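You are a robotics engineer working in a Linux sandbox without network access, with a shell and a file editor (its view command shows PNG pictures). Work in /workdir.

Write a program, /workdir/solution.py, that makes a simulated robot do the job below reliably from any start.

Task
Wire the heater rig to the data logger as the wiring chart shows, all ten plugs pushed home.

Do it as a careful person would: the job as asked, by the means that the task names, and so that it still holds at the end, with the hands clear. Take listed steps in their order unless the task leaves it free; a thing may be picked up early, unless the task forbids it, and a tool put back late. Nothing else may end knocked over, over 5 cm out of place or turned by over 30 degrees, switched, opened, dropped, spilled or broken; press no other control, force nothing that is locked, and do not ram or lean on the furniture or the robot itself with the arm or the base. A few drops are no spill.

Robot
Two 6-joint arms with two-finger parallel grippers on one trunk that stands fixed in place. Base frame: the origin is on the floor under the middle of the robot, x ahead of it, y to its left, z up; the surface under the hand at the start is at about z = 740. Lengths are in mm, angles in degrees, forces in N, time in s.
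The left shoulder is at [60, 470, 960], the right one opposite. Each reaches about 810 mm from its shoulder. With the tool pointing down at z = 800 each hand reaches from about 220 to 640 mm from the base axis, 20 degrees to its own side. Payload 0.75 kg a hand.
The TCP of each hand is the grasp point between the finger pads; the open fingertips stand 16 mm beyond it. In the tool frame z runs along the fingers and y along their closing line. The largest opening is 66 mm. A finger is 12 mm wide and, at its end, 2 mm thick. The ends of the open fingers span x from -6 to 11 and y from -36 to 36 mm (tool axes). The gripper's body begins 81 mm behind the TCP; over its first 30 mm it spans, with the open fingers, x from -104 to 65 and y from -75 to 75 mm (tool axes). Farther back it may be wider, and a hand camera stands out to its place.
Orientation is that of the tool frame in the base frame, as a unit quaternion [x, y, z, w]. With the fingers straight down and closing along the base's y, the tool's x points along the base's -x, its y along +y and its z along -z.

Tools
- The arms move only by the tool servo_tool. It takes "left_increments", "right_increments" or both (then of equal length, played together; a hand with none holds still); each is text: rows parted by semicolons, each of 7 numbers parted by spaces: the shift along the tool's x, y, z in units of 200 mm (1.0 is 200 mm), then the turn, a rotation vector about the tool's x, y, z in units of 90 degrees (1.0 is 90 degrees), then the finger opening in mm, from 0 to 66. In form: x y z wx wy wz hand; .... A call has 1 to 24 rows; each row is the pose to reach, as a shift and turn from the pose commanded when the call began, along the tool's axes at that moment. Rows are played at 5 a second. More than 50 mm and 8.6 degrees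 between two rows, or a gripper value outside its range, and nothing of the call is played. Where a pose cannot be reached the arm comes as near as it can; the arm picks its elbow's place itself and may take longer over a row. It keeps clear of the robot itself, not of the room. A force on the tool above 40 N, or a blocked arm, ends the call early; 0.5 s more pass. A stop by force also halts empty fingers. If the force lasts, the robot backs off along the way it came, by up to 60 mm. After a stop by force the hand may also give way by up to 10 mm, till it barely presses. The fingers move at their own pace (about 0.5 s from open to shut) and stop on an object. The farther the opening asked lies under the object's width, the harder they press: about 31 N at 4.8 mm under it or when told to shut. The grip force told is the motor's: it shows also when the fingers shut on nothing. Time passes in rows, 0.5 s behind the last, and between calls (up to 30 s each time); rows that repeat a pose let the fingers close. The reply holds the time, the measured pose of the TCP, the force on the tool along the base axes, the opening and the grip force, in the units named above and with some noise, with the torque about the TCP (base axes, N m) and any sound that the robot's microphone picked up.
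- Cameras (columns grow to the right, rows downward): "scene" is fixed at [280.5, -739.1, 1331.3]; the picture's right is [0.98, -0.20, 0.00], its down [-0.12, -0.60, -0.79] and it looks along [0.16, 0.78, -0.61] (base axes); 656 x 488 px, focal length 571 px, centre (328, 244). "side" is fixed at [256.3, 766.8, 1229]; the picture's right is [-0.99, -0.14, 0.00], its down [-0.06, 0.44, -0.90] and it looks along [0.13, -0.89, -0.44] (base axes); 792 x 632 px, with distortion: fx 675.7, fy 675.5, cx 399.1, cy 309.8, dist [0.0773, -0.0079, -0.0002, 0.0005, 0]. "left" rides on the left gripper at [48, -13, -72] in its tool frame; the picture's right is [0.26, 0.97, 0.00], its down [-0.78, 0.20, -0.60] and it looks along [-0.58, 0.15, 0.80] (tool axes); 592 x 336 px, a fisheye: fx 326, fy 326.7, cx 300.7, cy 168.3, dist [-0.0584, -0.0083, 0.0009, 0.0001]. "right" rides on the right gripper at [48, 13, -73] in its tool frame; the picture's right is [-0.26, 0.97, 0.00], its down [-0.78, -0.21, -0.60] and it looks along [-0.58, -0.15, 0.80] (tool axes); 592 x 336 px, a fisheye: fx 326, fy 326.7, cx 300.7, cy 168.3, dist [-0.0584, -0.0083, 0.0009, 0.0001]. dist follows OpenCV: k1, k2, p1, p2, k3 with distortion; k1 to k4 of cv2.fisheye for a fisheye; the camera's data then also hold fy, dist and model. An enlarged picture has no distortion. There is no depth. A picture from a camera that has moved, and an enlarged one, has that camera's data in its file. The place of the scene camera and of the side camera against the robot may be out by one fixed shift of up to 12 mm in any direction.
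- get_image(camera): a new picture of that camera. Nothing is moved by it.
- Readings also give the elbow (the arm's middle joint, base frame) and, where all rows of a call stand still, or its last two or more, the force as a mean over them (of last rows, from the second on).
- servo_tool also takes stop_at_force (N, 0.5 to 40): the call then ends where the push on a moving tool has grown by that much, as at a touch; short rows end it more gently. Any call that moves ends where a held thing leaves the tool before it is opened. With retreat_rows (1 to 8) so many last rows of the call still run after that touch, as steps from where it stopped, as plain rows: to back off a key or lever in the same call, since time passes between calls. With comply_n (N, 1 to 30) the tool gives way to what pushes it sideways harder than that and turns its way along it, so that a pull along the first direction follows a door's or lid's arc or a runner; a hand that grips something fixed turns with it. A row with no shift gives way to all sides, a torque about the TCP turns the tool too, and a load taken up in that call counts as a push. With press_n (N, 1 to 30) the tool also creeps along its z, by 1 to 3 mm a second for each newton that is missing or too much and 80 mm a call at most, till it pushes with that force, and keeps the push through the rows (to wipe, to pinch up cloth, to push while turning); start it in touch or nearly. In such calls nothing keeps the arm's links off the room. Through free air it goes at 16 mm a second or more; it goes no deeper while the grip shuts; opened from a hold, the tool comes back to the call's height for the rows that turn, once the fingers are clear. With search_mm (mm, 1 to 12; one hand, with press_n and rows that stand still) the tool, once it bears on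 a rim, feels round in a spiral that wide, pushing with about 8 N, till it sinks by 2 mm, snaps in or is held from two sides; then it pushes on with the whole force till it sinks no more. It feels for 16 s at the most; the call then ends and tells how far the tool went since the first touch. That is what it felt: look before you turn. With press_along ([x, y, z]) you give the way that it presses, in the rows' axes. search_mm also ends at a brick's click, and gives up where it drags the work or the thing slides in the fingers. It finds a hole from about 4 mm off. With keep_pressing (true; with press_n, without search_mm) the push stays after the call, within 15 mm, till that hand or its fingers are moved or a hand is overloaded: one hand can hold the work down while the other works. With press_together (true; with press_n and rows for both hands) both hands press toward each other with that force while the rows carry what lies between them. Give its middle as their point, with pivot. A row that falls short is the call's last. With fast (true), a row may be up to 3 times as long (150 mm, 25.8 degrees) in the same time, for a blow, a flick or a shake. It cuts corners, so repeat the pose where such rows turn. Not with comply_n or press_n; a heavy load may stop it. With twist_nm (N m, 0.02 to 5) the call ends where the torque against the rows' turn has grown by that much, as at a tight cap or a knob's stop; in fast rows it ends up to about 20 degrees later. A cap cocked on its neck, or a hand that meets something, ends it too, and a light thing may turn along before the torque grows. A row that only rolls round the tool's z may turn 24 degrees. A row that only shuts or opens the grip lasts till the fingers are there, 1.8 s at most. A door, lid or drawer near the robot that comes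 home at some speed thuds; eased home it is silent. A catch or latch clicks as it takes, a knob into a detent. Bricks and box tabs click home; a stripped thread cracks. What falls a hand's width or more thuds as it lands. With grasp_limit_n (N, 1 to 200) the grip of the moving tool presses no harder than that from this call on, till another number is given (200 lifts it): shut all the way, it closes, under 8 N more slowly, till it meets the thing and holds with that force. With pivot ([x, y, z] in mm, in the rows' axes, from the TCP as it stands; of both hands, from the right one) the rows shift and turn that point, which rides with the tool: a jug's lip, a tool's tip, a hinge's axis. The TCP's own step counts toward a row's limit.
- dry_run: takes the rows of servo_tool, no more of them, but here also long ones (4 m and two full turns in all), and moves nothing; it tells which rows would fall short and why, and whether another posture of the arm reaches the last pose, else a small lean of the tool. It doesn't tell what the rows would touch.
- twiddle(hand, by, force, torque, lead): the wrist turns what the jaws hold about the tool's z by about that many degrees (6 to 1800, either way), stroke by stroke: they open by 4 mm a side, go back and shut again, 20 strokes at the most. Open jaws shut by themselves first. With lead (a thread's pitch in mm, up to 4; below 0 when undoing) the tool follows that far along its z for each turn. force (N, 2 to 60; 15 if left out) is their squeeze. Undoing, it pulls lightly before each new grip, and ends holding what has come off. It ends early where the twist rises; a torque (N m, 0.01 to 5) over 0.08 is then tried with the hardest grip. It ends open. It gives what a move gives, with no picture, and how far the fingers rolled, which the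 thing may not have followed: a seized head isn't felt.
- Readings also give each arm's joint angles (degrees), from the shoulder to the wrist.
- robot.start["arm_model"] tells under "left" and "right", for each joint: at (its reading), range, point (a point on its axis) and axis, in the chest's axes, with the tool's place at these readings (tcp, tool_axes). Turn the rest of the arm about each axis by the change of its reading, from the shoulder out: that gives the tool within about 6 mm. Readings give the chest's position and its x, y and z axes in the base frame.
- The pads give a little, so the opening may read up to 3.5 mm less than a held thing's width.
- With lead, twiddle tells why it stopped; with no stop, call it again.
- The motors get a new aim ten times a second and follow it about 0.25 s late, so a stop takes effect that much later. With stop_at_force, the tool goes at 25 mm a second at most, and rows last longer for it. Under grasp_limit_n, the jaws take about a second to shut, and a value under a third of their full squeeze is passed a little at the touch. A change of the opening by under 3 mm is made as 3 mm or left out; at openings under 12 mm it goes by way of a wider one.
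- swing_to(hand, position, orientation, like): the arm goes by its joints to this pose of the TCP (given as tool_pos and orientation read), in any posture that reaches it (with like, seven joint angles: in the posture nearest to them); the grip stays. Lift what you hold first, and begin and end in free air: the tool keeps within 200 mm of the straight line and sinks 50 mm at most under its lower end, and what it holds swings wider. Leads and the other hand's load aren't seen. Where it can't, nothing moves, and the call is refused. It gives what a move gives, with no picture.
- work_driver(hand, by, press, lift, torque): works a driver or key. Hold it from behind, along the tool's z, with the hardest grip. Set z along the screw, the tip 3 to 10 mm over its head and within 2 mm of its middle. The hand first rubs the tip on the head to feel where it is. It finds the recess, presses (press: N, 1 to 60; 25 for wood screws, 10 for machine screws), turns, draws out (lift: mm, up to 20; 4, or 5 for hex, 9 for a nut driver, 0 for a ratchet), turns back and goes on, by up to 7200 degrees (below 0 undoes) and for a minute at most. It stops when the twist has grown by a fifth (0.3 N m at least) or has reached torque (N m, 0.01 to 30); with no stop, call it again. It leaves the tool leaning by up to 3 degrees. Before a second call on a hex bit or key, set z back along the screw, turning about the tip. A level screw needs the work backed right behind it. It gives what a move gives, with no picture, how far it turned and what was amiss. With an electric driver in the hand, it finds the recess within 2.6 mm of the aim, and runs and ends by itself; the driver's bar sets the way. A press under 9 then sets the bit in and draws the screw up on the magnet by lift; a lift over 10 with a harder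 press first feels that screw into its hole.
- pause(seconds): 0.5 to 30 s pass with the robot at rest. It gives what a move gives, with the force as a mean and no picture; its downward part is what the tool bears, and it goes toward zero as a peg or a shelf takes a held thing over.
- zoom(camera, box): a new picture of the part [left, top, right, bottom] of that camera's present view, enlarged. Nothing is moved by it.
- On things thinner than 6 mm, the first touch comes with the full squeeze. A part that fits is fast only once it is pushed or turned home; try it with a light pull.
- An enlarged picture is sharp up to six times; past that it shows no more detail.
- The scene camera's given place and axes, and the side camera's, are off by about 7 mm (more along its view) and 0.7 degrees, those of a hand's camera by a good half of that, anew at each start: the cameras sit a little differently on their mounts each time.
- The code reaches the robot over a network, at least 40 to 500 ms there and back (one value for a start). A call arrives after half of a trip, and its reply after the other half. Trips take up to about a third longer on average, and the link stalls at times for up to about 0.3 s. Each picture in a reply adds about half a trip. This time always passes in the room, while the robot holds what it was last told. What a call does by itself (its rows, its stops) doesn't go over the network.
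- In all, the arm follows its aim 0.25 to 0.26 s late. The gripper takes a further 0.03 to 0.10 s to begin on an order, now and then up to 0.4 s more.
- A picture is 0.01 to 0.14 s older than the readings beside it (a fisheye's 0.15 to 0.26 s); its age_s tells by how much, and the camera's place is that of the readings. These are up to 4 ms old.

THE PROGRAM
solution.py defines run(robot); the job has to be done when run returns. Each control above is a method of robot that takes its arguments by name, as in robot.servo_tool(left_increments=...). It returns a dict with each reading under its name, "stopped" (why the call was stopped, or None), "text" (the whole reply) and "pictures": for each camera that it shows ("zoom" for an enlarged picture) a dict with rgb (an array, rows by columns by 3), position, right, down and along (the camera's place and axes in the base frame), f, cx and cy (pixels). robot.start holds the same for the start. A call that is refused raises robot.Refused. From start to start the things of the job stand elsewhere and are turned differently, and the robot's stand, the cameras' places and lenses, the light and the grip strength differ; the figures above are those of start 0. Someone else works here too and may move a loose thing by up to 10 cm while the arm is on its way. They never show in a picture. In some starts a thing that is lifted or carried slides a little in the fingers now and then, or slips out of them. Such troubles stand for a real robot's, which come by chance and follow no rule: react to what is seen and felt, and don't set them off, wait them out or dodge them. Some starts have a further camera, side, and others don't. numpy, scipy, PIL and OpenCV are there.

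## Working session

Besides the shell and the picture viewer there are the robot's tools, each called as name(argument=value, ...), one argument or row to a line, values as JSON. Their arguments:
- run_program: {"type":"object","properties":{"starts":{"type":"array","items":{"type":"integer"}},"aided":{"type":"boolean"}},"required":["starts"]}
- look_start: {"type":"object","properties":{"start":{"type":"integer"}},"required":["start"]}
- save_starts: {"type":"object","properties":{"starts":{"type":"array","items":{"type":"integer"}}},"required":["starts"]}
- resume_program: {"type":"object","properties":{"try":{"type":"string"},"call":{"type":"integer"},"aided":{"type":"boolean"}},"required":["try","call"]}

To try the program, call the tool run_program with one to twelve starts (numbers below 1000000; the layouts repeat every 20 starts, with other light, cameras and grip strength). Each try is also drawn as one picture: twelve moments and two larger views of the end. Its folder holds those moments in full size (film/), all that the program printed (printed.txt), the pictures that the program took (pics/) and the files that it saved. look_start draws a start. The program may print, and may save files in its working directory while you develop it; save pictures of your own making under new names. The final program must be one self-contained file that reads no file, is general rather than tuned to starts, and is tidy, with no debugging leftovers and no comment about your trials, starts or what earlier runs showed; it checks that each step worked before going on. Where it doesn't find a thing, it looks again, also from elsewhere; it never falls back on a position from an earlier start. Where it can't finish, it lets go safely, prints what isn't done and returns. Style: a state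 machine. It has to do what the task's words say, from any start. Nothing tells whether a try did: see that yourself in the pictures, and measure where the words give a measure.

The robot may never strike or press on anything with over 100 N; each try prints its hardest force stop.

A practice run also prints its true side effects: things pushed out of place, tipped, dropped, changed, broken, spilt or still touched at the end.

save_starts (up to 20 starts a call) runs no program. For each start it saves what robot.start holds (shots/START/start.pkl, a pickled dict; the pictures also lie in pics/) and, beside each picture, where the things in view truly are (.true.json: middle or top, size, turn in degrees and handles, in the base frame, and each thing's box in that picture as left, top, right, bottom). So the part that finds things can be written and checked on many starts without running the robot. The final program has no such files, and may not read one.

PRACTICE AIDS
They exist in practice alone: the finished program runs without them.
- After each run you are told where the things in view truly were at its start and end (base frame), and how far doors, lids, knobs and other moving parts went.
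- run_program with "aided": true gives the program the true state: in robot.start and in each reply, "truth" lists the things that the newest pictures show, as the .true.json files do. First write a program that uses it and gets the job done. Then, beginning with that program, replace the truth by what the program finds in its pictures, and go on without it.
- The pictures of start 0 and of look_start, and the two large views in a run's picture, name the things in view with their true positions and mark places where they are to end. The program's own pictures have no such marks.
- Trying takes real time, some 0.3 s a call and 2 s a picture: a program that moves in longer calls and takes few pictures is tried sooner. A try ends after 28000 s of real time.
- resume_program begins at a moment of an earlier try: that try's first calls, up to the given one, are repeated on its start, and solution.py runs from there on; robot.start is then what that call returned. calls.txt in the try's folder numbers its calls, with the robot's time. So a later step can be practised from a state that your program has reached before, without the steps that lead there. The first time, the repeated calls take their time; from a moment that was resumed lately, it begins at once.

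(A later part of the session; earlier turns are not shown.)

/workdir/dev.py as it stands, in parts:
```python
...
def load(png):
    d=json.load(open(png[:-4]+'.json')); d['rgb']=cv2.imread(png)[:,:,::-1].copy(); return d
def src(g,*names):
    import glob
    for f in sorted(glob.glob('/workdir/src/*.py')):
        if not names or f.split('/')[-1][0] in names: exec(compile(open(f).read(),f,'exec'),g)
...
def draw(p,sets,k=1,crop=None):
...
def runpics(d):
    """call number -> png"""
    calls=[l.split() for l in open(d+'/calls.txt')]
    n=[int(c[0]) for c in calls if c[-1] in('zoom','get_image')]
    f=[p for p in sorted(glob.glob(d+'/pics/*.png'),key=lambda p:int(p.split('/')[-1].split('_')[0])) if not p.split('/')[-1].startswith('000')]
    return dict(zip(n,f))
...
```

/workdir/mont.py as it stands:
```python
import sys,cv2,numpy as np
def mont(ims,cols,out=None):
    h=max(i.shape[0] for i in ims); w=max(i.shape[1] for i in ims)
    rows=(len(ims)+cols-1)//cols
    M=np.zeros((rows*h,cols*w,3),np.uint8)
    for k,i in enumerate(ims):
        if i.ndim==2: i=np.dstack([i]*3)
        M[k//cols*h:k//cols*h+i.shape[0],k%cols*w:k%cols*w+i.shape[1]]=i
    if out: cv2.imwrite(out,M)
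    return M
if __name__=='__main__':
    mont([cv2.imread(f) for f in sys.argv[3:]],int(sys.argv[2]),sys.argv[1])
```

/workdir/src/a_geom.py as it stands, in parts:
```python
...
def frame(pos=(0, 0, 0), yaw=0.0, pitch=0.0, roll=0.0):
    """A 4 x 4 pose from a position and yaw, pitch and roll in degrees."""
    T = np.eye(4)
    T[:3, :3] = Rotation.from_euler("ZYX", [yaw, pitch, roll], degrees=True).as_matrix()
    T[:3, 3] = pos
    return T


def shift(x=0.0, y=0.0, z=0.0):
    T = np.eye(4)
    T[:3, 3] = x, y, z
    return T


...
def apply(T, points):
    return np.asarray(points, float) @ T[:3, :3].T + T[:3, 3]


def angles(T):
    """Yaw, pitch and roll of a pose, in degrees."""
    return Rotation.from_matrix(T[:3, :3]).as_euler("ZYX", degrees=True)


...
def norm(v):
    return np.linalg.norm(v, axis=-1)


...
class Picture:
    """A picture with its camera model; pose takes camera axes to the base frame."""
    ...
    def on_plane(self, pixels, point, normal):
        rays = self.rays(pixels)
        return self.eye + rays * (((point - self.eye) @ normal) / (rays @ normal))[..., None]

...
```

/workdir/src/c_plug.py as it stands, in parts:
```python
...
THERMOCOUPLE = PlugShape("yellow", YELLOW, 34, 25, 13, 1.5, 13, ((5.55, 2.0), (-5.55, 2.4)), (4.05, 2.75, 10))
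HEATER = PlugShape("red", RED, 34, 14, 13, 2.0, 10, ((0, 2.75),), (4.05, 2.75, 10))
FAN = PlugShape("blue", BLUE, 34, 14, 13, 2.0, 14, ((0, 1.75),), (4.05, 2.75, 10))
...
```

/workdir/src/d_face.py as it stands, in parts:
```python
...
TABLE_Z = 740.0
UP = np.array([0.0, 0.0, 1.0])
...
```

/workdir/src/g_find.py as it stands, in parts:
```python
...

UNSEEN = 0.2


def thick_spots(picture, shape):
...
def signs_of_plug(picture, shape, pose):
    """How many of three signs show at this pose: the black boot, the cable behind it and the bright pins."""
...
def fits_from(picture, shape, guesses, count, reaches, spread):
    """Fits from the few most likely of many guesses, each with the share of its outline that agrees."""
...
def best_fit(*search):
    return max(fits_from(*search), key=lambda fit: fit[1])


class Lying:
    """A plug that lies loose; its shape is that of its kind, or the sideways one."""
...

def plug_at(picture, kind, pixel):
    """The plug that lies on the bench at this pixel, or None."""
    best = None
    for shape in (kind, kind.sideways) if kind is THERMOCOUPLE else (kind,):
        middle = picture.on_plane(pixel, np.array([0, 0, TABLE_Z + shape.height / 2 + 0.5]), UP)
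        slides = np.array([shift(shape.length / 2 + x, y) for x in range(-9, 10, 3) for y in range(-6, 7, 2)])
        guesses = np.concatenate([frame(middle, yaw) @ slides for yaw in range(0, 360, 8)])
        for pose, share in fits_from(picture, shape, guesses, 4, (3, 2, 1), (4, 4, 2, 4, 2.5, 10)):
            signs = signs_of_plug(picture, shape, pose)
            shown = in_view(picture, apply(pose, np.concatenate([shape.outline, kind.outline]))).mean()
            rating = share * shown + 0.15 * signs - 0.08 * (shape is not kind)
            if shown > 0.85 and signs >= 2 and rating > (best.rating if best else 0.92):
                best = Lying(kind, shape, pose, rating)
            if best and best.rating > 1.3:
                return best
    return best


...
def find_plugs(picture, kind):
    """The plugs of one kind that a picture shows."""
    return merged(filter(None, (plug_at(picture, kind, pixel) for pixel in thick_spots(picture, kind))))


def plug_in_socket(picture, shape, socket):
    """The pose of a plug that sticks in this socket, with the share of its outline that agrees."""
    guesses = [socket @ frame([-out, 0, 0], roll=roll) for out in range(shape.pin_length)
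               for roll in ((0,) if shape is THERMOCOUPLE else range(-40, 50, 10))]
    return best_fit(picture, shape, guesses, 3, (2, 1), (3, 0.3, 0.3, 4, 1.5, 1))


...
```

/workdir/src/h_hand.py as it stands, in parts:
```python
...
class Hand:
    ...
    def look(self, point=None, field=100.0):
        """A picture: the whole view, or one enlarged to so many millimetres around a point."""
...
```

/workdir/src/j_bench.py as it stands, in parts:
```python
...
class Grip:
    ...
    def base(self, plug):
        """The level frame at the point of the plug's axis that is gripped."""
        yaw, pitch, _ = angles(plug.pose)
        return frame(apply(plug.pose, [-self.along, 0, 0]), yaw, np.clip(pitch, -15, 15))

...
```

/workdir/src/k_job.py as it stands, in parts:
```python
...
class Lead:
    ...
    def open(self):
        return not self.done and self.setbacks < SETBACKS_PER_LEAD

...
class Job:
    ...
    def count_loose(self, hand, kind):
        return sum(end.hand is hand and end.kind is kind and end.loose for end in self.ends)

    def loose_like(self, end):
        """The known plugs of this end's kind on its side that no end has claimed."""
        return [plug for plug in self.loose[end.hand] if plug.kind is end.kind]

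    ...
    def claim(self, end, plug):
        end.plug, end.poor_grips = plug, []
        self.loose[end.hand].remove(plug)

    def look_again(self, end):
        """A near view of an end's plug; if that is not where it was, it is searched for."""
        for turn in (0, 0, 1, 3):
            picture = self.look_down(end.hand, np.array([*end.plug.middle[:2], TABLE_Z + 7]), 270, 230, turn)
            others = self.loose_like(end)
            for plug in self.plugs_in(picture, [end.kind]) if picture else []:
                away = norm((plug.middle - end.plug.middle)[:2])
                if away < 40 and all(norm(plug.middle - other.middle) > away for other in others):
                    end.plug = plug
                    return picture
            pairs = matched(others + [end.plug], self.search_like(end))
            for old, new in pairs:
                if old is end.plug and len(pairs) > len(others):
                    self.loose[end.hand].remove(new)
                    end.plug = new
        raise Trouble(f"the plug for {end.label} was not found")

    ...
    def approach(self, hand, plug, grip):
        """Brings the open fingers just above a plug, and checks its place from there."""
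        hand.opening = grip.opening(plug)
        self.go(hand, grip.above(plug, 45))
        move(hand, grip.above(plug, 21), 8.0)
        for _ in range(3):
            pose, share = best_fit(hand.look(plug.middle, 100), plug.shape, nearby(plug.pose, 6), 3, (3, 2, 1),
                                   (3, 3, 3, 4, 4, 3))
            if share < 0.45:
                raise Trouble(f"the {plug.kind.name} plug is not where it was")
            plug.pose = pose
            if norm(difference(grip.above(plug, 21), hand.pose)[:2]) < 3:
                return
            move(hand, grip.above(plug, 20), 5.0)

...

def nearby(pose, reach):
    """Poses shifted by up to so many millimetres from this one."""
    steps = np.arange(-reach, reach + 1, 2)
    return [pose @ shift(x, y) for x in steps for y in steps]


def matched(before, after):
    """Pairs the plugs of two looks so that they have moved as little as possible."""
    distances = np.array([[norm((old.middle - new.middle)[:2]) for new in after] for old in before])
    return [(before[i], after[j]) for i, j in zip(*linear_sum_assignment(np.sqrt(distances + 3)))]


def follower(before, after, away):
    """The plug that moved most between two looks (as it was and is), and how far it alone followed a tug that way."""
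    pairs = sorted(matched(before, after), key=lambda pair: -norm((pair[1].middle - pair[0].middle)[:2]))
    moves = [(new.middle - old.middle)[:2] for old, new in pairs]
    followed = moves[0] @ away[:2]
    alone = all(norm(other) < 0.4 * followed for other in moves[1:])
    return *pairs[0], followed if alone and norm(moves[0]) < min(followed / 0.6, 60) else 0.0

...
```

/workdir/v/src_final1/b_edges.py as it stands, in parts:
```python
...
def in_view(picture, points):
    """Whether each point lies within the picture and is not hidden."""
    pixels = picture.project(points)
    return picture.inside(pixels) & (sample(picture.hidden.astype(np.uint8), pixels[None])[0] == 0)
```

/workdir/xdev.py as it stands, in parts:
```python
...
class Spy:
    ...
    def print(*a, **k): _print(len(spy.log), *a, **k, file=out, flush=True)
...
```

View /workdir/runs/025_start201/film.png

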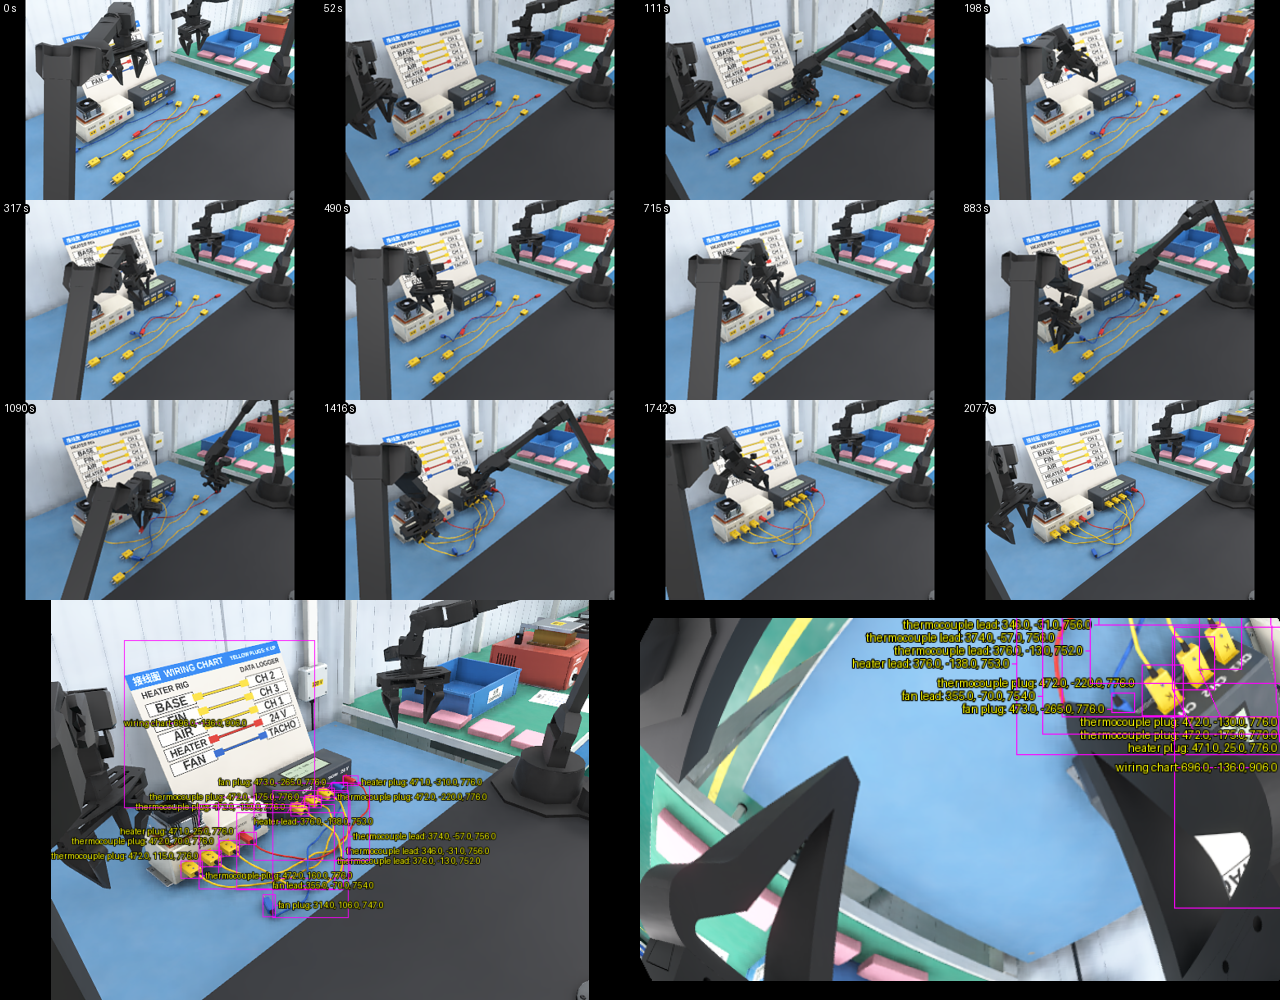

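```bash
cd /workdir && cat t55.py; sed -n 45,260p runs/025_start201/calls.txt | cut -c1-130 | awk '{print}' | head -230
```

```text
import sys; from dev import *
ims=[]
def add(d,calls,size=330):
    P=runpics('runs/'+d); 
    for c in calls:
        c=min(P,key=lambda k:abs(k-c))
        im=cv2.imread(P[c]); k=size/max(im.shape[:2]); im=cv2.resize(im,None,fx=k,fy=k,interpolation=cv2.INTER_AREA)
        cv2.putText(im,d[-3:]+':'+str(c),(4,18),0,.6,(0,0,255),2); ims.append(im)
a=sys.argv[2:]
for d,c in zip(a[::2],a[1::2]): add(d,[int(v) for v in c.split(',')])
mont(ims,int(sys.argv[1]),'v/a.png')
45 92.5 s zoom
46 97.0 s servo_tool
47 100.8 s servo_tool
48 101.0 s zoom
49 104.8 s servo_tool
50 106.4 s servo_tool
51 106.6 s zoom
52 108.3 s servo_tool
53 109.8 s servo_tool
54 111.3 s servo_tool
55 113.3 s servo_tool
56 113.5 s zoom
57 117.4 s servo_tool
58 117.6 s zoom
59 119.8 s servo_tool
60 120.0 s zoom
61 123.5 s servo_tool
62 125.2 s servo_tool
63 125.4 s zoom
64 127.0 s servo_tool
65 128.5 s servo_tool
66 130.0 s servo_tool
67 131.7 s servo_tool
68 131.9 s zoom
69 134.1 s servo_tool
70 138.7 s servo_tool
71 140.3 s servo_tool
72 140.5 s zoom
73 142.1 s servo_tool
74 142.4 s zoom
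75 143.8 s servo_tool
76 144.1 s zoom
77 145.7 s servo_tool
78 145.9 s zoom
79 147.8 s servo_tool
80 149.9 s servo_tool
81 150.2 s zoom
82 152.1 s servo_tool
83 152.3 s zoom
84 155.0 s servo_tool
85 155.2 s zoom
86 158.3 s servo_tool
87 158.6 s zoom
88 161.7 s servo_tool
89 161.9 s zoom
90 164.0 s servo_tool
91 165.5 s servo_tool
92 167.6 s servo_tool
93 169.7 s servo_tool
94 172.5 s servo_tool
95 175.4 s servo_tool
96 177.0 s servo_tool
97 177.2 s zoom
98 180.2 s servo_tool
99 182.3 s servo_tool
100 183.9 s servo_tool
101 185.8 s servo_tool
102 187.9 s servo_tool
103 191.9 s servo_tool
104 195.8 s servo_tool
105 196.1 s zoom
106 198.3 s servo_tool
107 198.5 s zoom
108 200.7 s servo_tool
109 200.9 s zoom
110 203.1 s servo_tool
111 203.3 s zoom
112 205.9 s servo_tool
113 206.1 s zoom
114 209.1 s servo_tool
115 209.3 s zoom
116 211.9 s servo_tool
117 212.2 s zoom
118 216.0 s servo_tool
119 216.2 s zoom
120 220.1 s servo_tool
121 220.3 s zoom
122 222.1 s pause
123 226.0 s servo_tool
124 227.1 s servo_tool
125 230.9 s servo_tool
126 231.1 s zoom
127 233.3 s servo_tool
128 233.5 s zoom
129 235.7 s servo_tool
130 235.9 s zoom
131 238.1 s servo_tool
132 238.3 s zoom
133 240.9 s servo_tool
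134 241.2 s zoom
135 244.2 s servo_tool
136 244.4 s zoom
137 249.1 s servo_tool
138 250.8 s servo_tool
139 251.0 s zoom
140 252.7 s pause
141 254.6 s servo_tool
142 256.8 s servo_tool
143 260.3 s servo_tool
144 261.4 s servo_tool
145 265.1 s servo_tool
146 265.4 s zoom
147 267.6 s servo_tool
148 267.8 s zoom
149 269.9 s servo_tool
150 270.2 s zoom
151 272.4 s servo_tool
152 272.6 s zoom
153 275.2 s servo_tool
154 275.4 s zoom
155 278.4 s servo_tool
156 278.6 s zoom
157 283.7 s servo_tool
158 285.5 s servo_tool
159 285.7 s zoom
160 287.4 s pause
161 289.3 s servo_tool
162 291.5 s servo_tool
163 295.2 s servo_tool
164 296.4 s servo_tool
165 300.1 s servo_tool
166 300.3 s zoom
167 302.5 s servo_tool
168 302.7 s zoom
169 304.9 s servo_tool
170 305.1 s zoom
171 307.3 s servo_tool
172 307.5 s zoom
173 310.3 s servo_tool
174 310.6 s zoom
175 313.2 s servo_tool
176 313.4 s zoom
177 317.2 s servo_tool
178 317.4 s zoom
179 321.2 s servo_tool
180 321.4 s zoom
181 323.3 s pause
182 327.0 s servo_tool
183 328.1 s servo_tool
184 331.9 s servo_tool
185 332.1 s zoom
186 334.3 s servo_tool
187 334.5 s zoom
188 337.1 s servo_tool
189 337.3 s zoom
190 340.1 s servo_tool
191 340.3 s zoom
192 342.5 s servo_tool
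193 342.7 s zoom
194 345.4 s servo_tool
195 345.7 s zoom
196 348.2 s servo_tool
197 348.5 s zoom
198 352.3 s servo_tool
199 352.6 s zoom
200 356.4 s servo_tool
201 356.6 s zoom
202 358.4 s pause
203 362.1 s servo_tool
204 363.3 s servo_tool
205 367.0 s servo_tool
206 367.2 s zoom
207 369.4 s servo_tool
208 369.6 s zoom
209 371.8 s servo_tool
210 372.0 s zoom
211 374.2 s servo_tool
212 374.5 s zoom
213 377.1 s servo_tool
214 377.3 s zoom
215 380.2 s servo_tool
216 380.5 s zoom
217 385.2 s servo_tool
218 386.9 s servo_tool
219 387.2 s zoom
220 388.8 s pause
221 390.8 s servo_tool
222 392.9 s servo_tool
223 396.4 s servo_tool
224 397.5 s servo_tool
225 401.3 s servo_tool
226 401.5 s zoom
227 403.7 s servo_tool
228 403.9 s zoom
229 406.5 s servo_tool
230 406.7 s zoom
231 409.5 s servo_tool
232 409.8 s zoom
233 412.0 s servo_tool
234 412.2 s zoom
235 415.0 s servo_tool
236 415.2 s zoom
237 420.1 s servo_tool
238 421.6 s servo_tool
239 421.8 s zoom
240 423.5 s pause
241 425.7 s servo_tool
242 427.8 s servo_tool
243 431.5 s servo_tool
244 432.7 s servo_tool
245 436.4 s servo_tool
246 436.6 s zoom
247 438.9 s servo_tool
248 439.1 s zoom
249 441.7 s servo_tool
250 441.9 s zoom
251 444.7 s servo_tool
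252 444.9 s zoom
253 447.1 s servo_tool
254 447.4 s zoom
255 449.9 s servo_tool
256 450.2 s zoom
257 456.4 s servo_tool
258 462.0 s servo_tool
259 462.9 s servo_tool
260 464.6 s servo_tool
```

```bash
cd /workdir && export OMP_NUM_THREADS=1 OPENBLAS_NUM_THREADS=1; ls runs/025_start201/pics | grep png | sed -n 1,70p | tr '\n' ' '; tail -5 runs/025_start201/calls.txt; python3 t55.py 4 025_start201 48,51,56,58,60,63,68,72,97,105,107,109,111,113,115,117,119,121,136,139; cat dev.py
```

```text
000_left.png 000_right.png 000_scene.png 000_side.png 005_zoom.png 009_zoom.png 013_left.png 017_right.png 021_zoom.png 023_zoom.png 026_zoom.png 028_zoom.png 031_zoom.png 035_zoom.png 038_zoom.png 040_zoom.png 043_zoom.png 045_zoom.png 049_zoom.png 052_zoom.png 056_zoom.png 058_zoom.png 062_zoom.png 066_zoom.png 072_zoom.png 075_zoom.png 077_zoom.png 081_zoom.png 086_zoom.png 092_zoom.png 094_zoom.png 096_zoom.png 098_zoom.png 1000_zoom.png 1002_zoom.png 1004_zoom.png 1006_zoom.png 1008_zoom.png 1010_zoom.png 1015_zoom.png 1017_zoom.png 1019_zoom.png 1021_zoom.png 1023_zoom.png 1025_zoom.png 1027_zoom.png 102_zoom.png 1030_zoom.png 1035_zoom.png 1037_zoom.png 1039_zoom.png 1041_zoom.png 1043_zoom.png 1045_zoom.png 1047_zoom.png 1049_zoom.png 104_zoom.png 1054_zoom.png 1056_zoom.png 1058_zoom.png 1060_zoom.png 1062_zoom.png 1064_zoom.png 1066_zoom.png 1068_zoom.png 106_zoom.png 1073_zoom.png 1075_zoom.png 1077_zoom.png 1079_zoom.png 1215 2071.8 s servo_tool
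1216 2072.1 s zoom
1217 2075.1 s servo_tool
1218 2076.2 s servo_tool
1219 2077.3 s servo_tool
import json,glob,pickle,cv2,numpy as np
from scipy.spatial.transform import Rotation as Rot
from scipy.optimize import least_squares
from mont import mont
np.set_printoptions(precision=2,suppress=True,linewidth=170)
def load(png):
    d=json.load(open(png[:-4]+'.json')); d['rgb']=cv2.imread(png)[:,:,::-1].copy(); return d
def src(g,*names):
    import glob
    for f in sorted(glob.glob('/workdir/src/*.py')):
        if not names or f.split('/')[-1][0] in names: exec(compile(open(f).read(),f,'exec'),g)
def tool(r,h):
    T=np.eye(4); T[:3,:3]=Rot.from_quat(r[h+'_orientation']).as_matrix(); T[:3,3]=r[h+'_tool_pos']; return T
def draw(p,sets,k=1,crop=None):
    im=cv2.resize(np.clip(p.rgb[:,:,::-1],0,255).astype(np.uint8),None,fx=k,fy=k,interpolation=cv2.INTER_CUBIC)
    allp=[]
    for P,c in sets:
        U=(p.project(P)+.5)*k-.5 if np.shape(P)[-1]==3 else (P+.5)*k-.5
        allp.append(U.reshape(-1,2))
        for u in U.reshape(-1,2):
            if abs(u).max()<1e4: cv2.circle(im,(int(u[0]*16),int(u[1]*16)),10,c,-1,cv2.LINE_AA,4)
    if crop:
        m=np.concatenate(allp); m=(m.min(0)+m.max(0))/2; im=cv2.getRectSubPix(im,(crop,crop),(float(round(m[0]))-.5,float(round(m[1]))-.5))
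    return im
def truth(s):
    T={}
    for f in glob.glob(f'/workdir/shots/{s}/pics/*.true.json')+glob.glob(f'/workdir/shots/{s}/*.true.json'):
        d=json.load(open(f)); d=d if isinstance(d,list) else d.get('things',d)
        for t in d: T[json.dumps({k:v for k,v in t.items() if k!='box'})]=t
    return list(T.values())
def pic(l,g):
    return g['Picture'](dict(rgb=l['rgb'],position=l['pose'][:3,3],right=l['pose'][:3,0],down=l['pose'][:3,1],along=l['pose'][:3,2],f=l['f'][0],cx=l['c'][0]+.5,cy=l['c'][1]+.5))
def runpics(d):
    """call number -> png"""
    calls=[l.split() for l in open(d+'/calls.txt')]
    n=[int(c[0]) for c in calls if c[-1] in('zoom','get_image')]
    f=[p for p in sorted(glob.glob(d+'/pics/*.png'),key=lambda p:int(p.split('/')[-1].split('_')[0])) if not p.split('/')[-1].startswith('000')]
    return dict(zip(n,f))
def show(d,calls,cols,out,size=420):
    P=runpics(d); ims=[]
    for c in calls:
        if c in P:
            im=cv2.imread(P[c]); k=size/max(im.shape[:2]); im=cv2.resize(im,None,fx=k,fy=k,interpolation=cv2.INTER_AREA)
            cv2.putText(im,str(c),(4,18),0,.6,(0,0,255),2); ims.append(im)
    mont(ims,cols,out)
def looks(d,g,calls=None):
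    P=runpics(d); L=pickle.load(open(d+'/looks.pkl','rb')); out={}
    for c,l in L.items():
        if calls is not None and c not in calls: continue
        p=g['Picture'](load(P[c])); p.pose=l['pose']; p.hidden=g['finger_mask'](p,l['tool'],l['gap']); p.info=l; out[c]=p
    return out
```

View /workdir/v/a.png

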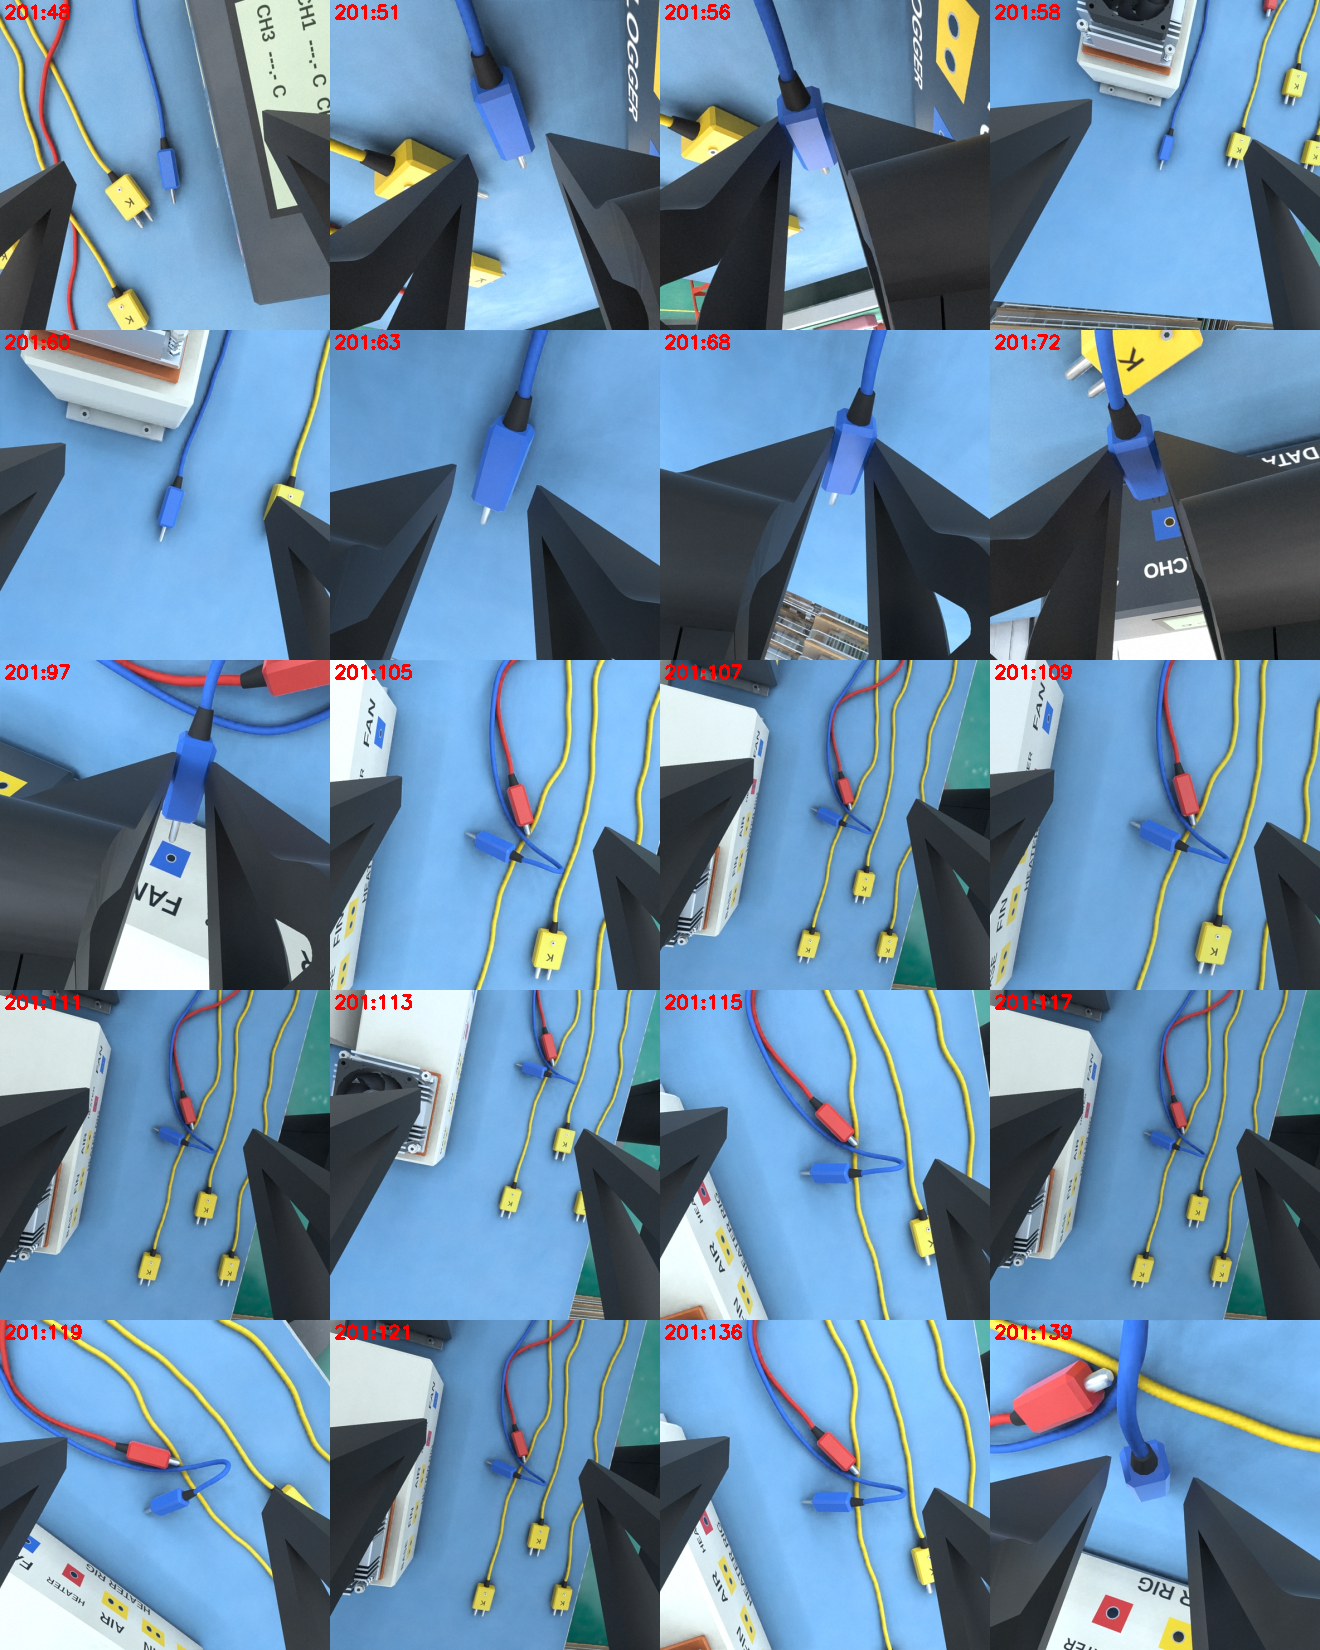

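```bash
cd /workdir && export OMP_NUM_THREADS=1 OPENBLAS_NUM_THREADS=1; python3 t55.py 4 025_start201 83,85,87,89,97,139,159,219,239,300,380,440,960,962,964,966,1000,1002,1004,1006; grep -n "pause" runs/025_start201/calls.txt | tr '\n' ';'
```

```text
122:122 222.1 s pause;140:140 252.7 s pause;160:160 287.4 s pause;181:181 323.3 s pause;202:202 358.4 s pause;220:220 388.8 s pause;240:240 423.5 s pause;288:288 516.0 s pause;306:306 547.5 s pause;324:324 579.1 s pause;344:344 613.2 s pause;365:365 648.8 s pause;381:381 676.5 s pause;410:410 723.6 s pause;435:435 763.9 s pause;485:485 859.0 s pause;890:890 1528.2 s pause;909:909 1560.4 s pause;928:928 1592.7 s pause;947:947 1624.8 s pause;966:966 1656.4 s pause;985:985 1688.2 s pause;1004:1004 1720.0 s pause;1023:1023 1752.0 s pause;1062:1062 1815.0 s pause;1081:1081 1847.2 s pause;1100:1100 1879.4 s pause;1119:1119 1911.2 s pause;1138:1138 1942.7 s pause;1157:1157 1974.7 s pause;1176:1176 2006.7 s pause;1195:1195 2039.1 s pause;
```

View /workdir/v/a.png

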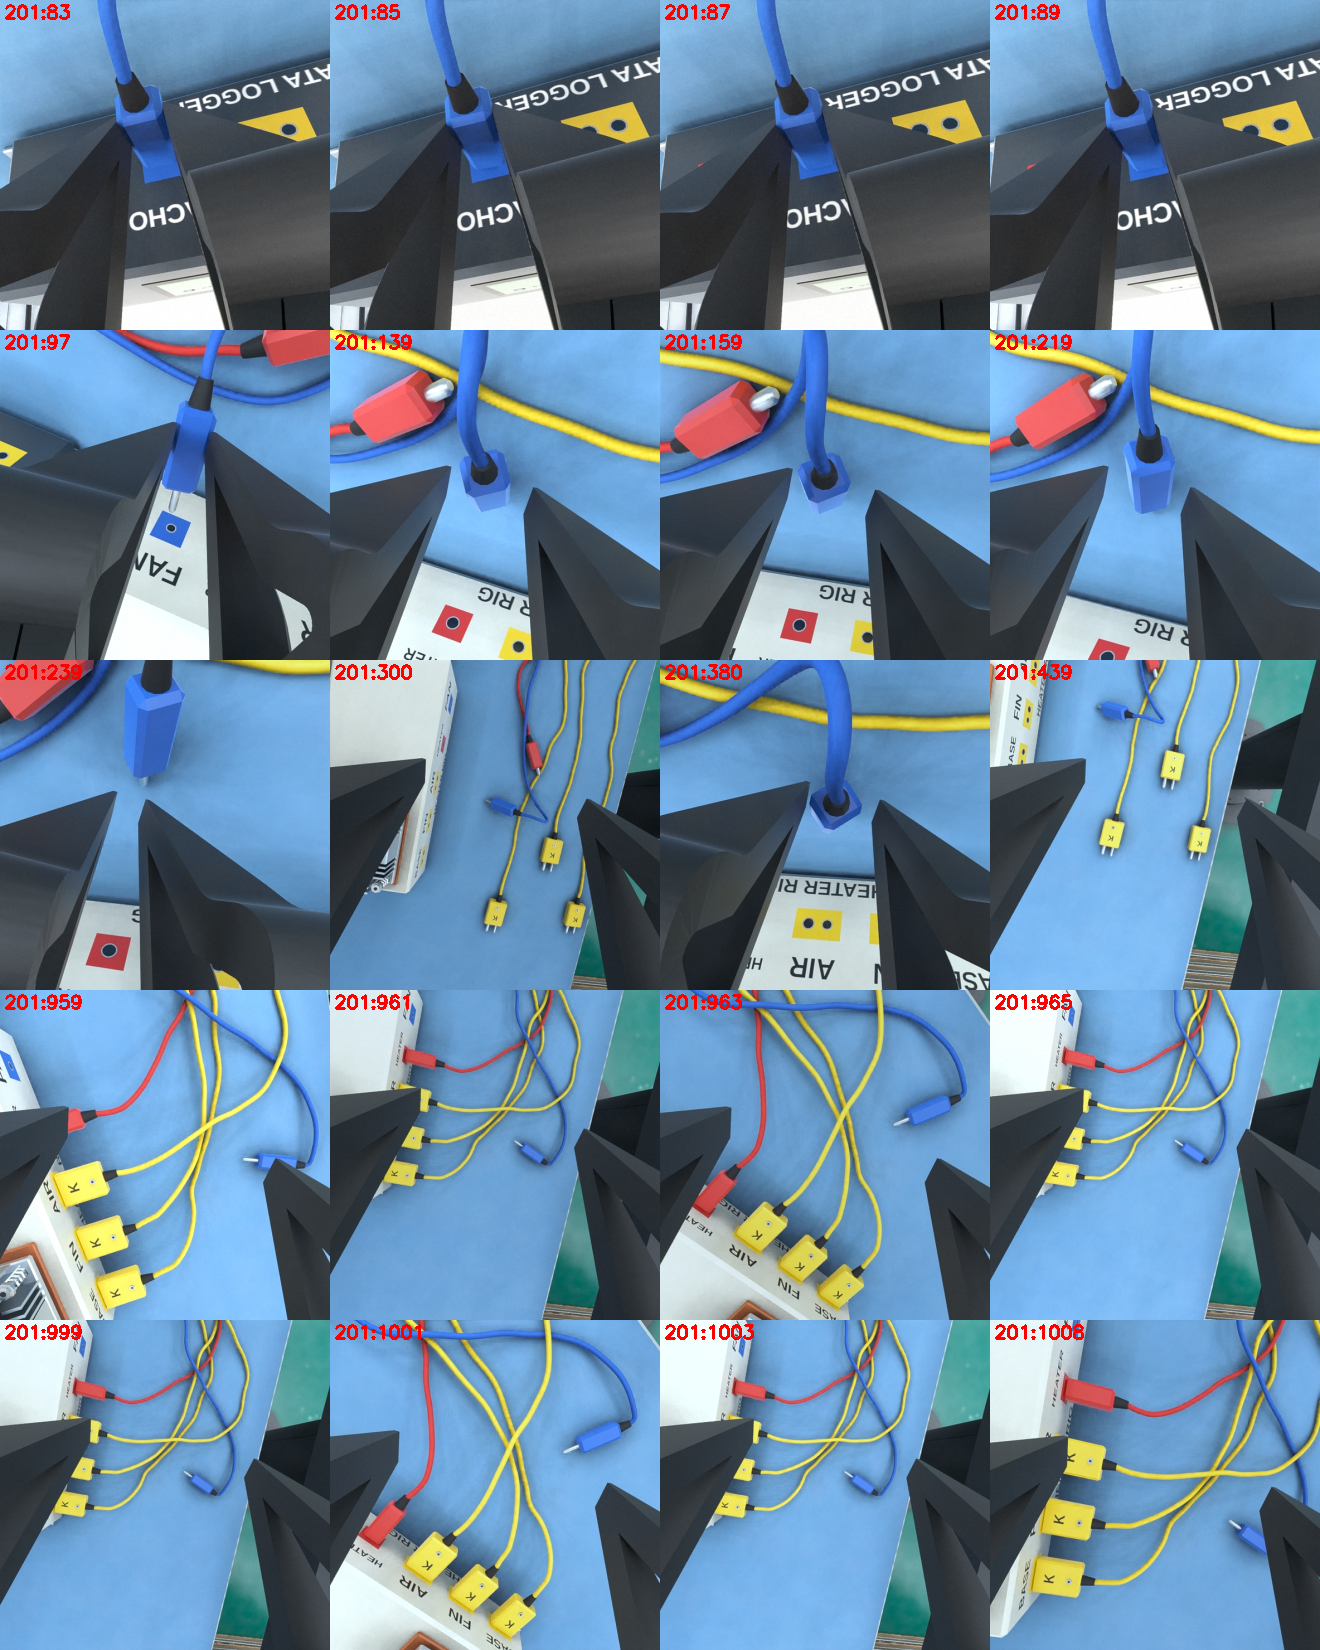

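```bash
cd /workdir && python3 - <<'EOF'
def sub(p, a, b):
    s=open('src/'+p).read(); assert s.count(a)==1,(p,a,s.count(a)); open('src/'+p,'w').write(s.replace(a,b))
sub('g_find.py','''UNSEEN = 0.2
''','''UNSEEN = 0.2
PITCHES = (0, 18, 30, 42)
''')
sub('g_find.py','''def plug_at(picture, kind, pixel):
    """The plug that lies on the bench at this pixel, or None."""
    best = None
    for shape in (kind, kind.sideways) if kind is THERMOCOUPLE else (kind,):
        middle = picture.on_plane(pixel, np.array([0, 0, TABLE_Z + shape.height / 2 + 0.5]), UP)
        slides = np.array([shift(shape.length / 2 + x, y) for x in range(-9, 10, 3) for y in range(-6, 7, 2)])
        guesses = np.concatenate([frame(middle, yaw) @ slides for yaw in range(0, 360, 8)])
        for pose, share in fits_from(picture, shape, guesses, 4, (3, 2, 1), (4, 4, 2, 4, 2.5, 10)):
            signs = signs_of_plug(picture, shape, pose)
            shown = in_view(picture, apply(pose, np.concatenate([shape.outline, kind.outline]))).mean()
            rating = share * shown + 0.15 * signs - 0.08 * (shape is not kind)
''','''def resting_poses(picture, shape, pixel, pitch):
    """Poses all round for a plug on the bench at this pixel: flat, or with its rear propped up by its cable."""
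    posture = frame(pitch=pitch) @ shift(shape.length / 2)
    middle = picture.on_plane(pixel, (TABLE_Z + 0.5 - apply(posture, shape.outline)[:, 2].min()) * UP, UP)
    slides = np.array([shift(x, y) @ posture for x in range(-9, 10, 3) for y in range(-6, 7, 2)])
    return np.concatenate([frame(middle, yaw) @ slides for yaw in range(0, 360, 8)])


def plug_at(picture, kind, pixel):
    """The plug that rests on the bench at this pixel, or None."""
    best = None
    for pitch, shape in itertools.product(PITCHES, (kind, kind.sideways) if kind is THERMOCOUPLE else (kind,)):
        guesses = resting_poses(picture, shape, pixel, pitch)
        for pose, share in fits_from(picture, shape, guesses, 2 if pitch else 4, (3, 2, 1), (4, 4, 2, 4, 2.5, 10)):
            signs = signs_of_plug(picture, shape, pose)
            shown = in_view(picture, apply(pose, np.concatenate([shape.outline, kind.outline]))).mean()
            rating = share * shown + 0.15 * signs - 0.08 * (shape is not kind) - 0.1 * (pitch > 0)
''')
sub('k_job.py','''        """A near view of an end's plug; if that is not where it was, it is searched for."""
''','''        """A near view of an end's plug; if that is not where it was, it is searched for."""
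        known = self.loose_like(end)
        if len(known) >= self.count_loose(end.hand, end.kind):
            self.claim(end, min(known, key=lambda plug: norm(plug.middle - end.plug.middle)))
''')
EOF
export OMP_NUM_THREADS=1 OPENBLAS_NUM_THREADS=1
cat > t70.py <<'EOF'
from dev import *; import time
g={}; src(g); globals().update({k:v for k,v in g.items() if k[0]!='_'})
d='runs/025_start201'; P=runpics(d); ims=[]
for c in (105,107,109,113,115,119,121,136,300,963):
    p=Picture(load(P[c])); p.hidden=np.zeros((p.height,p.width),bool)
    t=time.time(); f=find_plugs(p,FAN); dt=time.time()-t
    y=find_plugs(p,THERMOCOUPLE)+find_plugs(p,HEATER)
    print(c,round(dt,1),[(q.middle.round(),angles(q.pose).round(),round(q.rating,2)) for q in f]); print('      ',[(q.middle.round(),angles(q.pose).round(),round(q.rating,2)) for q in y])
    if f: ims.append(draw(p,[(apply(q.pose,q.shape.outline),(0,0,255)) for q in f],3,330))
mont(ims,4,'v/a.png')
EOF
python3 t70.py
```

```text
105 0.4 [(array([398.,  48., 757.]), array([-14.,  30., -17.]), np.float64(1.15))]
       [(array([332., 136., 744.]), array([88., -0., -1.]), np.float64(1.45)), (array([381.,  11., 744.]), array([117.,  -3.,   3.]), np.float64(1.44))]
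107 0.4 [(array([400.,  48., 762.]), array([-14.,  34., -17.]), np.float64(1.22))]
       [(array([279., 227., 744.]), array([89., -2., -2.]), np.float64(1.4)), (array([396., 238., 744.]), array([85., -2.,  1.]), np.float64(1.39)), (array([333., 136., 745.]), array([89., -1.,  6.]), np.float64(1.36)), (array([383.,  12., 745.]), array([117.,  -2.,   2.]), np.float64(1.44))]
109 0.4 [(array([399.,  49., 758.]), array([-14.,  31., -18.]), np.float64(1.15))]
       [(array([332., 136., 744.]), array([88., -1., -1.]), np.float64(1.45)), (array([381.,  11., 744.]), array([117.,  -2.,   6.]), np.float64(1.37))]
113 0.4 [(array([396.,  50., 758.]), array([-14.,  32.,  -0.]), np.float64(1.17))]
       [(array([391., 237., 743.]), array([86., -2.,  3.]), np.float64(1.4)), (array([329., 137., 745.]), array([88., -1.,  6.]), np.float64(1.4)), (array([379.,  12., 745.]), array([118.,   0.,   4.]), np.float64(1.25))]
115 0.5 [(array([399.,  44., 758.]), array([-15.,  30.,  -9.]), np.float64(1.1))]
       [(array([333., 132., 746.]), array([89.,  0., -0.]), np.float64(1.04)), (array([382.,   8., 745.]), array([117.,  -1.,  -0.]), np.float64(1.42))]
119 0.5 [(array([397.,  41., 761.]), array([-10.,  40.,   7.]), np.float64(1.01))]
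       [(array([381.,   5., 746.]), array([117.,  -1.,  -3.]), np.float64(1.41))]
121 0.5 [(array([400.,  48., 761.]), array([-14.,  34., -17.]), np.float64(1.27))]
       [(array([278., 226., 744.]), array([89., -1., -2.]), np.float64(1.41)), (array([395., 237., 744.]), array([86., -2.,  1.]), np.float64(1.39)), (array([333., 136., 745.]), array([89., -1.,  6.]), np.float64(1.36)), (array([383.,  11., 746.]), array([117.,  -1.,   3.]), np.float64(1.43))]
136 0.5 [(array([398.,  44., 761.]), array([-13.,  36.,  -6.]), np.float64(1.18))]
       [(array([332., 132., 746.]), array([89., -0., -0.]), np.float64(0.96)), (array([382.,   7., 746.]), array([117.,  -0.,   0.]), np.float64(1.42))]
300 0.6 [(array([410.,  87., 760.]), array([-11.,  34., -20.]), np.float64(1.24))]
       [(array([331., 136., 743.]), array([89., -2.,  3.]), np.float64(1.41)), (array([276., 226., 743.]), array([89., -1., -1.]), np.float64(1.39)), (array([394., 237., 744.]), array([86., -2.,  2.]), np.float64(1.35)), (array([381.,  12., 745.]), array([118.,   1.,   5.]), np.float64(1.36))]
963 0.4 [(array([319., 109., 745.]), array([-25.,   1.,   5.]), np.float64(1.29))]
       []
```

```bash
cd /workdir && python3 - <<'EOF'
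def sub(p, a, b):
    s=open('src/'+p).read(); assert s.count(a)==1,(p,a,s.count(a)); open('src/'+p,'w').write(s.replace(a,b))
sub('k_job.py','''def nearby(pose, reach):
    """Poses shifted by up to so many millimetres from this one."""
    steps = np.arange(-reach, reach + 1, 2)
    return [pose @ shift(x, y) for x in steps for y in steps]


''','')
sub('g_find.py','''def plug_in_socket(''','''def nearby(pose, reach):
    """Poses shifted level by up to so many millimetres from this one."""
    steps = np.arange(-reach, reach + 1, 2)
    return [shift(x, y) @ pose for x in steps for y in steps]


def plug_close_by(picture, plug):
    """The pose of a plug seen from just above it, with the share of its outline that agrees."""
    shape, search = plug.shape, ((3, 2, 1), (3, 3, 3, 4, 4, 3))
    fit = best_fit(picture, shape, nearby(plug.pose, 6), 3, *search)
    if fit[1] > 0.6:
        return fit
    tipped = [plug.pose @ frame(shape.middle, 0, pitch, roll) @ shift(*-shape.middle)
              for pitch in (-8, 0, 8) for roll in (-20, 0, 20)]
    wide = best_fit(picture, shape, [near for pose in tipped for near in nearby(pose, 10)], 6, *search)
    return wide if wide[1] > fit[1] + 0.12 else fit


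def plug_in_socket(''')
sub('k_job.py','''            pose, share = best_fit(hand.look(plug.middle, 100), plug.shape, nearby(plug.pose, 6), 3, (3, 2, 1),
                                   (3, 3, 3, 4, 4, 3))
''','''            pose, share = plug_close_by(hand.look(plug.middle, 100), plug)
''')
sub('j_bench.py','''        """The level frame at the point of the plug's axis that is gripped."""''','''        """The frame at the point of the plug's axis that is gripped, without the plug's roll."""''')
sub('j_bench.py','np.clip(pitch, -15, 15)','np.clip(pitch, -15, 35)')
EOF
export OMP_NUM_THREADS=1 OPENBLAS_NUM_THREADS=1
cat > t71.py <<'EOF'
from dev import *; import time
g={}; src(g); globals().update({k:v for k,v in g.items() if k[0]!='_'})
d='runs/025_start201'; P=runpics(d); ims=[]
def get(c):
    p=Picture(load(P[c])); p.hidden=np.zeros((p.height,p.width),bool); return p
for far,near in ((136,139),(136,159),(121,219),(121,239),(300,380)):
    q=find_plugs(get(far),FAN)[0]; p=get(near)
    for dx,dy in ((0,0),(-6,0),(0,-6),(-6,-6)):
        r=Lying(q.kind,q.shape,shift(dx,dy)@q.pose)
        pose,share=plug_close_by(p,r)
        print(near,dx,dy,q.middle.round(),apply(pose,FAN.middle).round(),angles(pose).round(),round(share,2))
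        ims.append(draw(p,[(apply(pose,q.shape.outline),(0,0,255)),(apply(r.pose,q.shape.corners),(0,255,0))],1,300))
mont(ims,4,'v/a.png')
EOF
python3 t71.py
```

```text
139 0 0 [398.  44. 761.] [388.  45. 762.] [-16.  41. -10.] 0.51
139 -6 0 [398.  44. 761.] [390.  43. 755.] [-20.  43. -38.] 0.7
139 0 -6 [398.  44. 761.] [387.  45. 764.] [-20.  38.   7.] 0.53
139 -6 -6 [398.  44. 761.] [390.  43. 755.] [-20.  43. -38.] 0.7
159 0 0 [398.  44. 761.] [394.  44. 756.] [-13.  31. -34.] 0.69
159 -6 0 [398.  44. 761.] [394.  44. 756.] [-13.  31. -34.] 0.69
159 0 -6 [398.  44. 761.] [394.  44. 756.] [-13.  31. -34.] 0.69
159 -6 -6 [398.  44. 761.] [394.  44. 756.] [-13.  31. -34.] 0.69
219 0 0 [400.  48. 761.] [393.  43. 757.] [-14.  31. -36.] 0.68
219 -6 0 [400.  48. 761.] [393.  43. 757.] [-14.  31. -36.] 0.68
219 0 -6 [400.  48. 761.] [393.  43. 757.] [-14.  31. -36.] 0.68
219 -6 -6 [400.  48. 761.] [393.  43. 757.] [-14.  31. -36.] 0.68
239 0 0 [400.  48. 761.] [394.  43. 755.] [-14.  30. -34.] 0.77
239 -6 0 [400.  48. 761.] [394.  43. 755.] [-14.  30. -34.] 0.77
239 0 -6 [400.  48. 761.] [394.  43. 755.] [-14.  30. -34.] 0.77
239 -6 -6 [400.  48. 761.] [394.  43. 755.] [-14.  30. -34.] 0.77
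380 0 0 [410.  87. 760.] [405.  83. 756.] [ -9.  34. -38.] 0.86
380 -6 0 [410.  87. 760.] [401.  84. 758.] [-10.  35. -39.] 0.72
380 0 -6 [410.  87. 760.] [405.  83. 756.] [ -9.  34. -38.] 0.86
380 -6 -6 [410.  87. 760.] [401.  84. 758.] [-10.  35. -39.] 0.72
```

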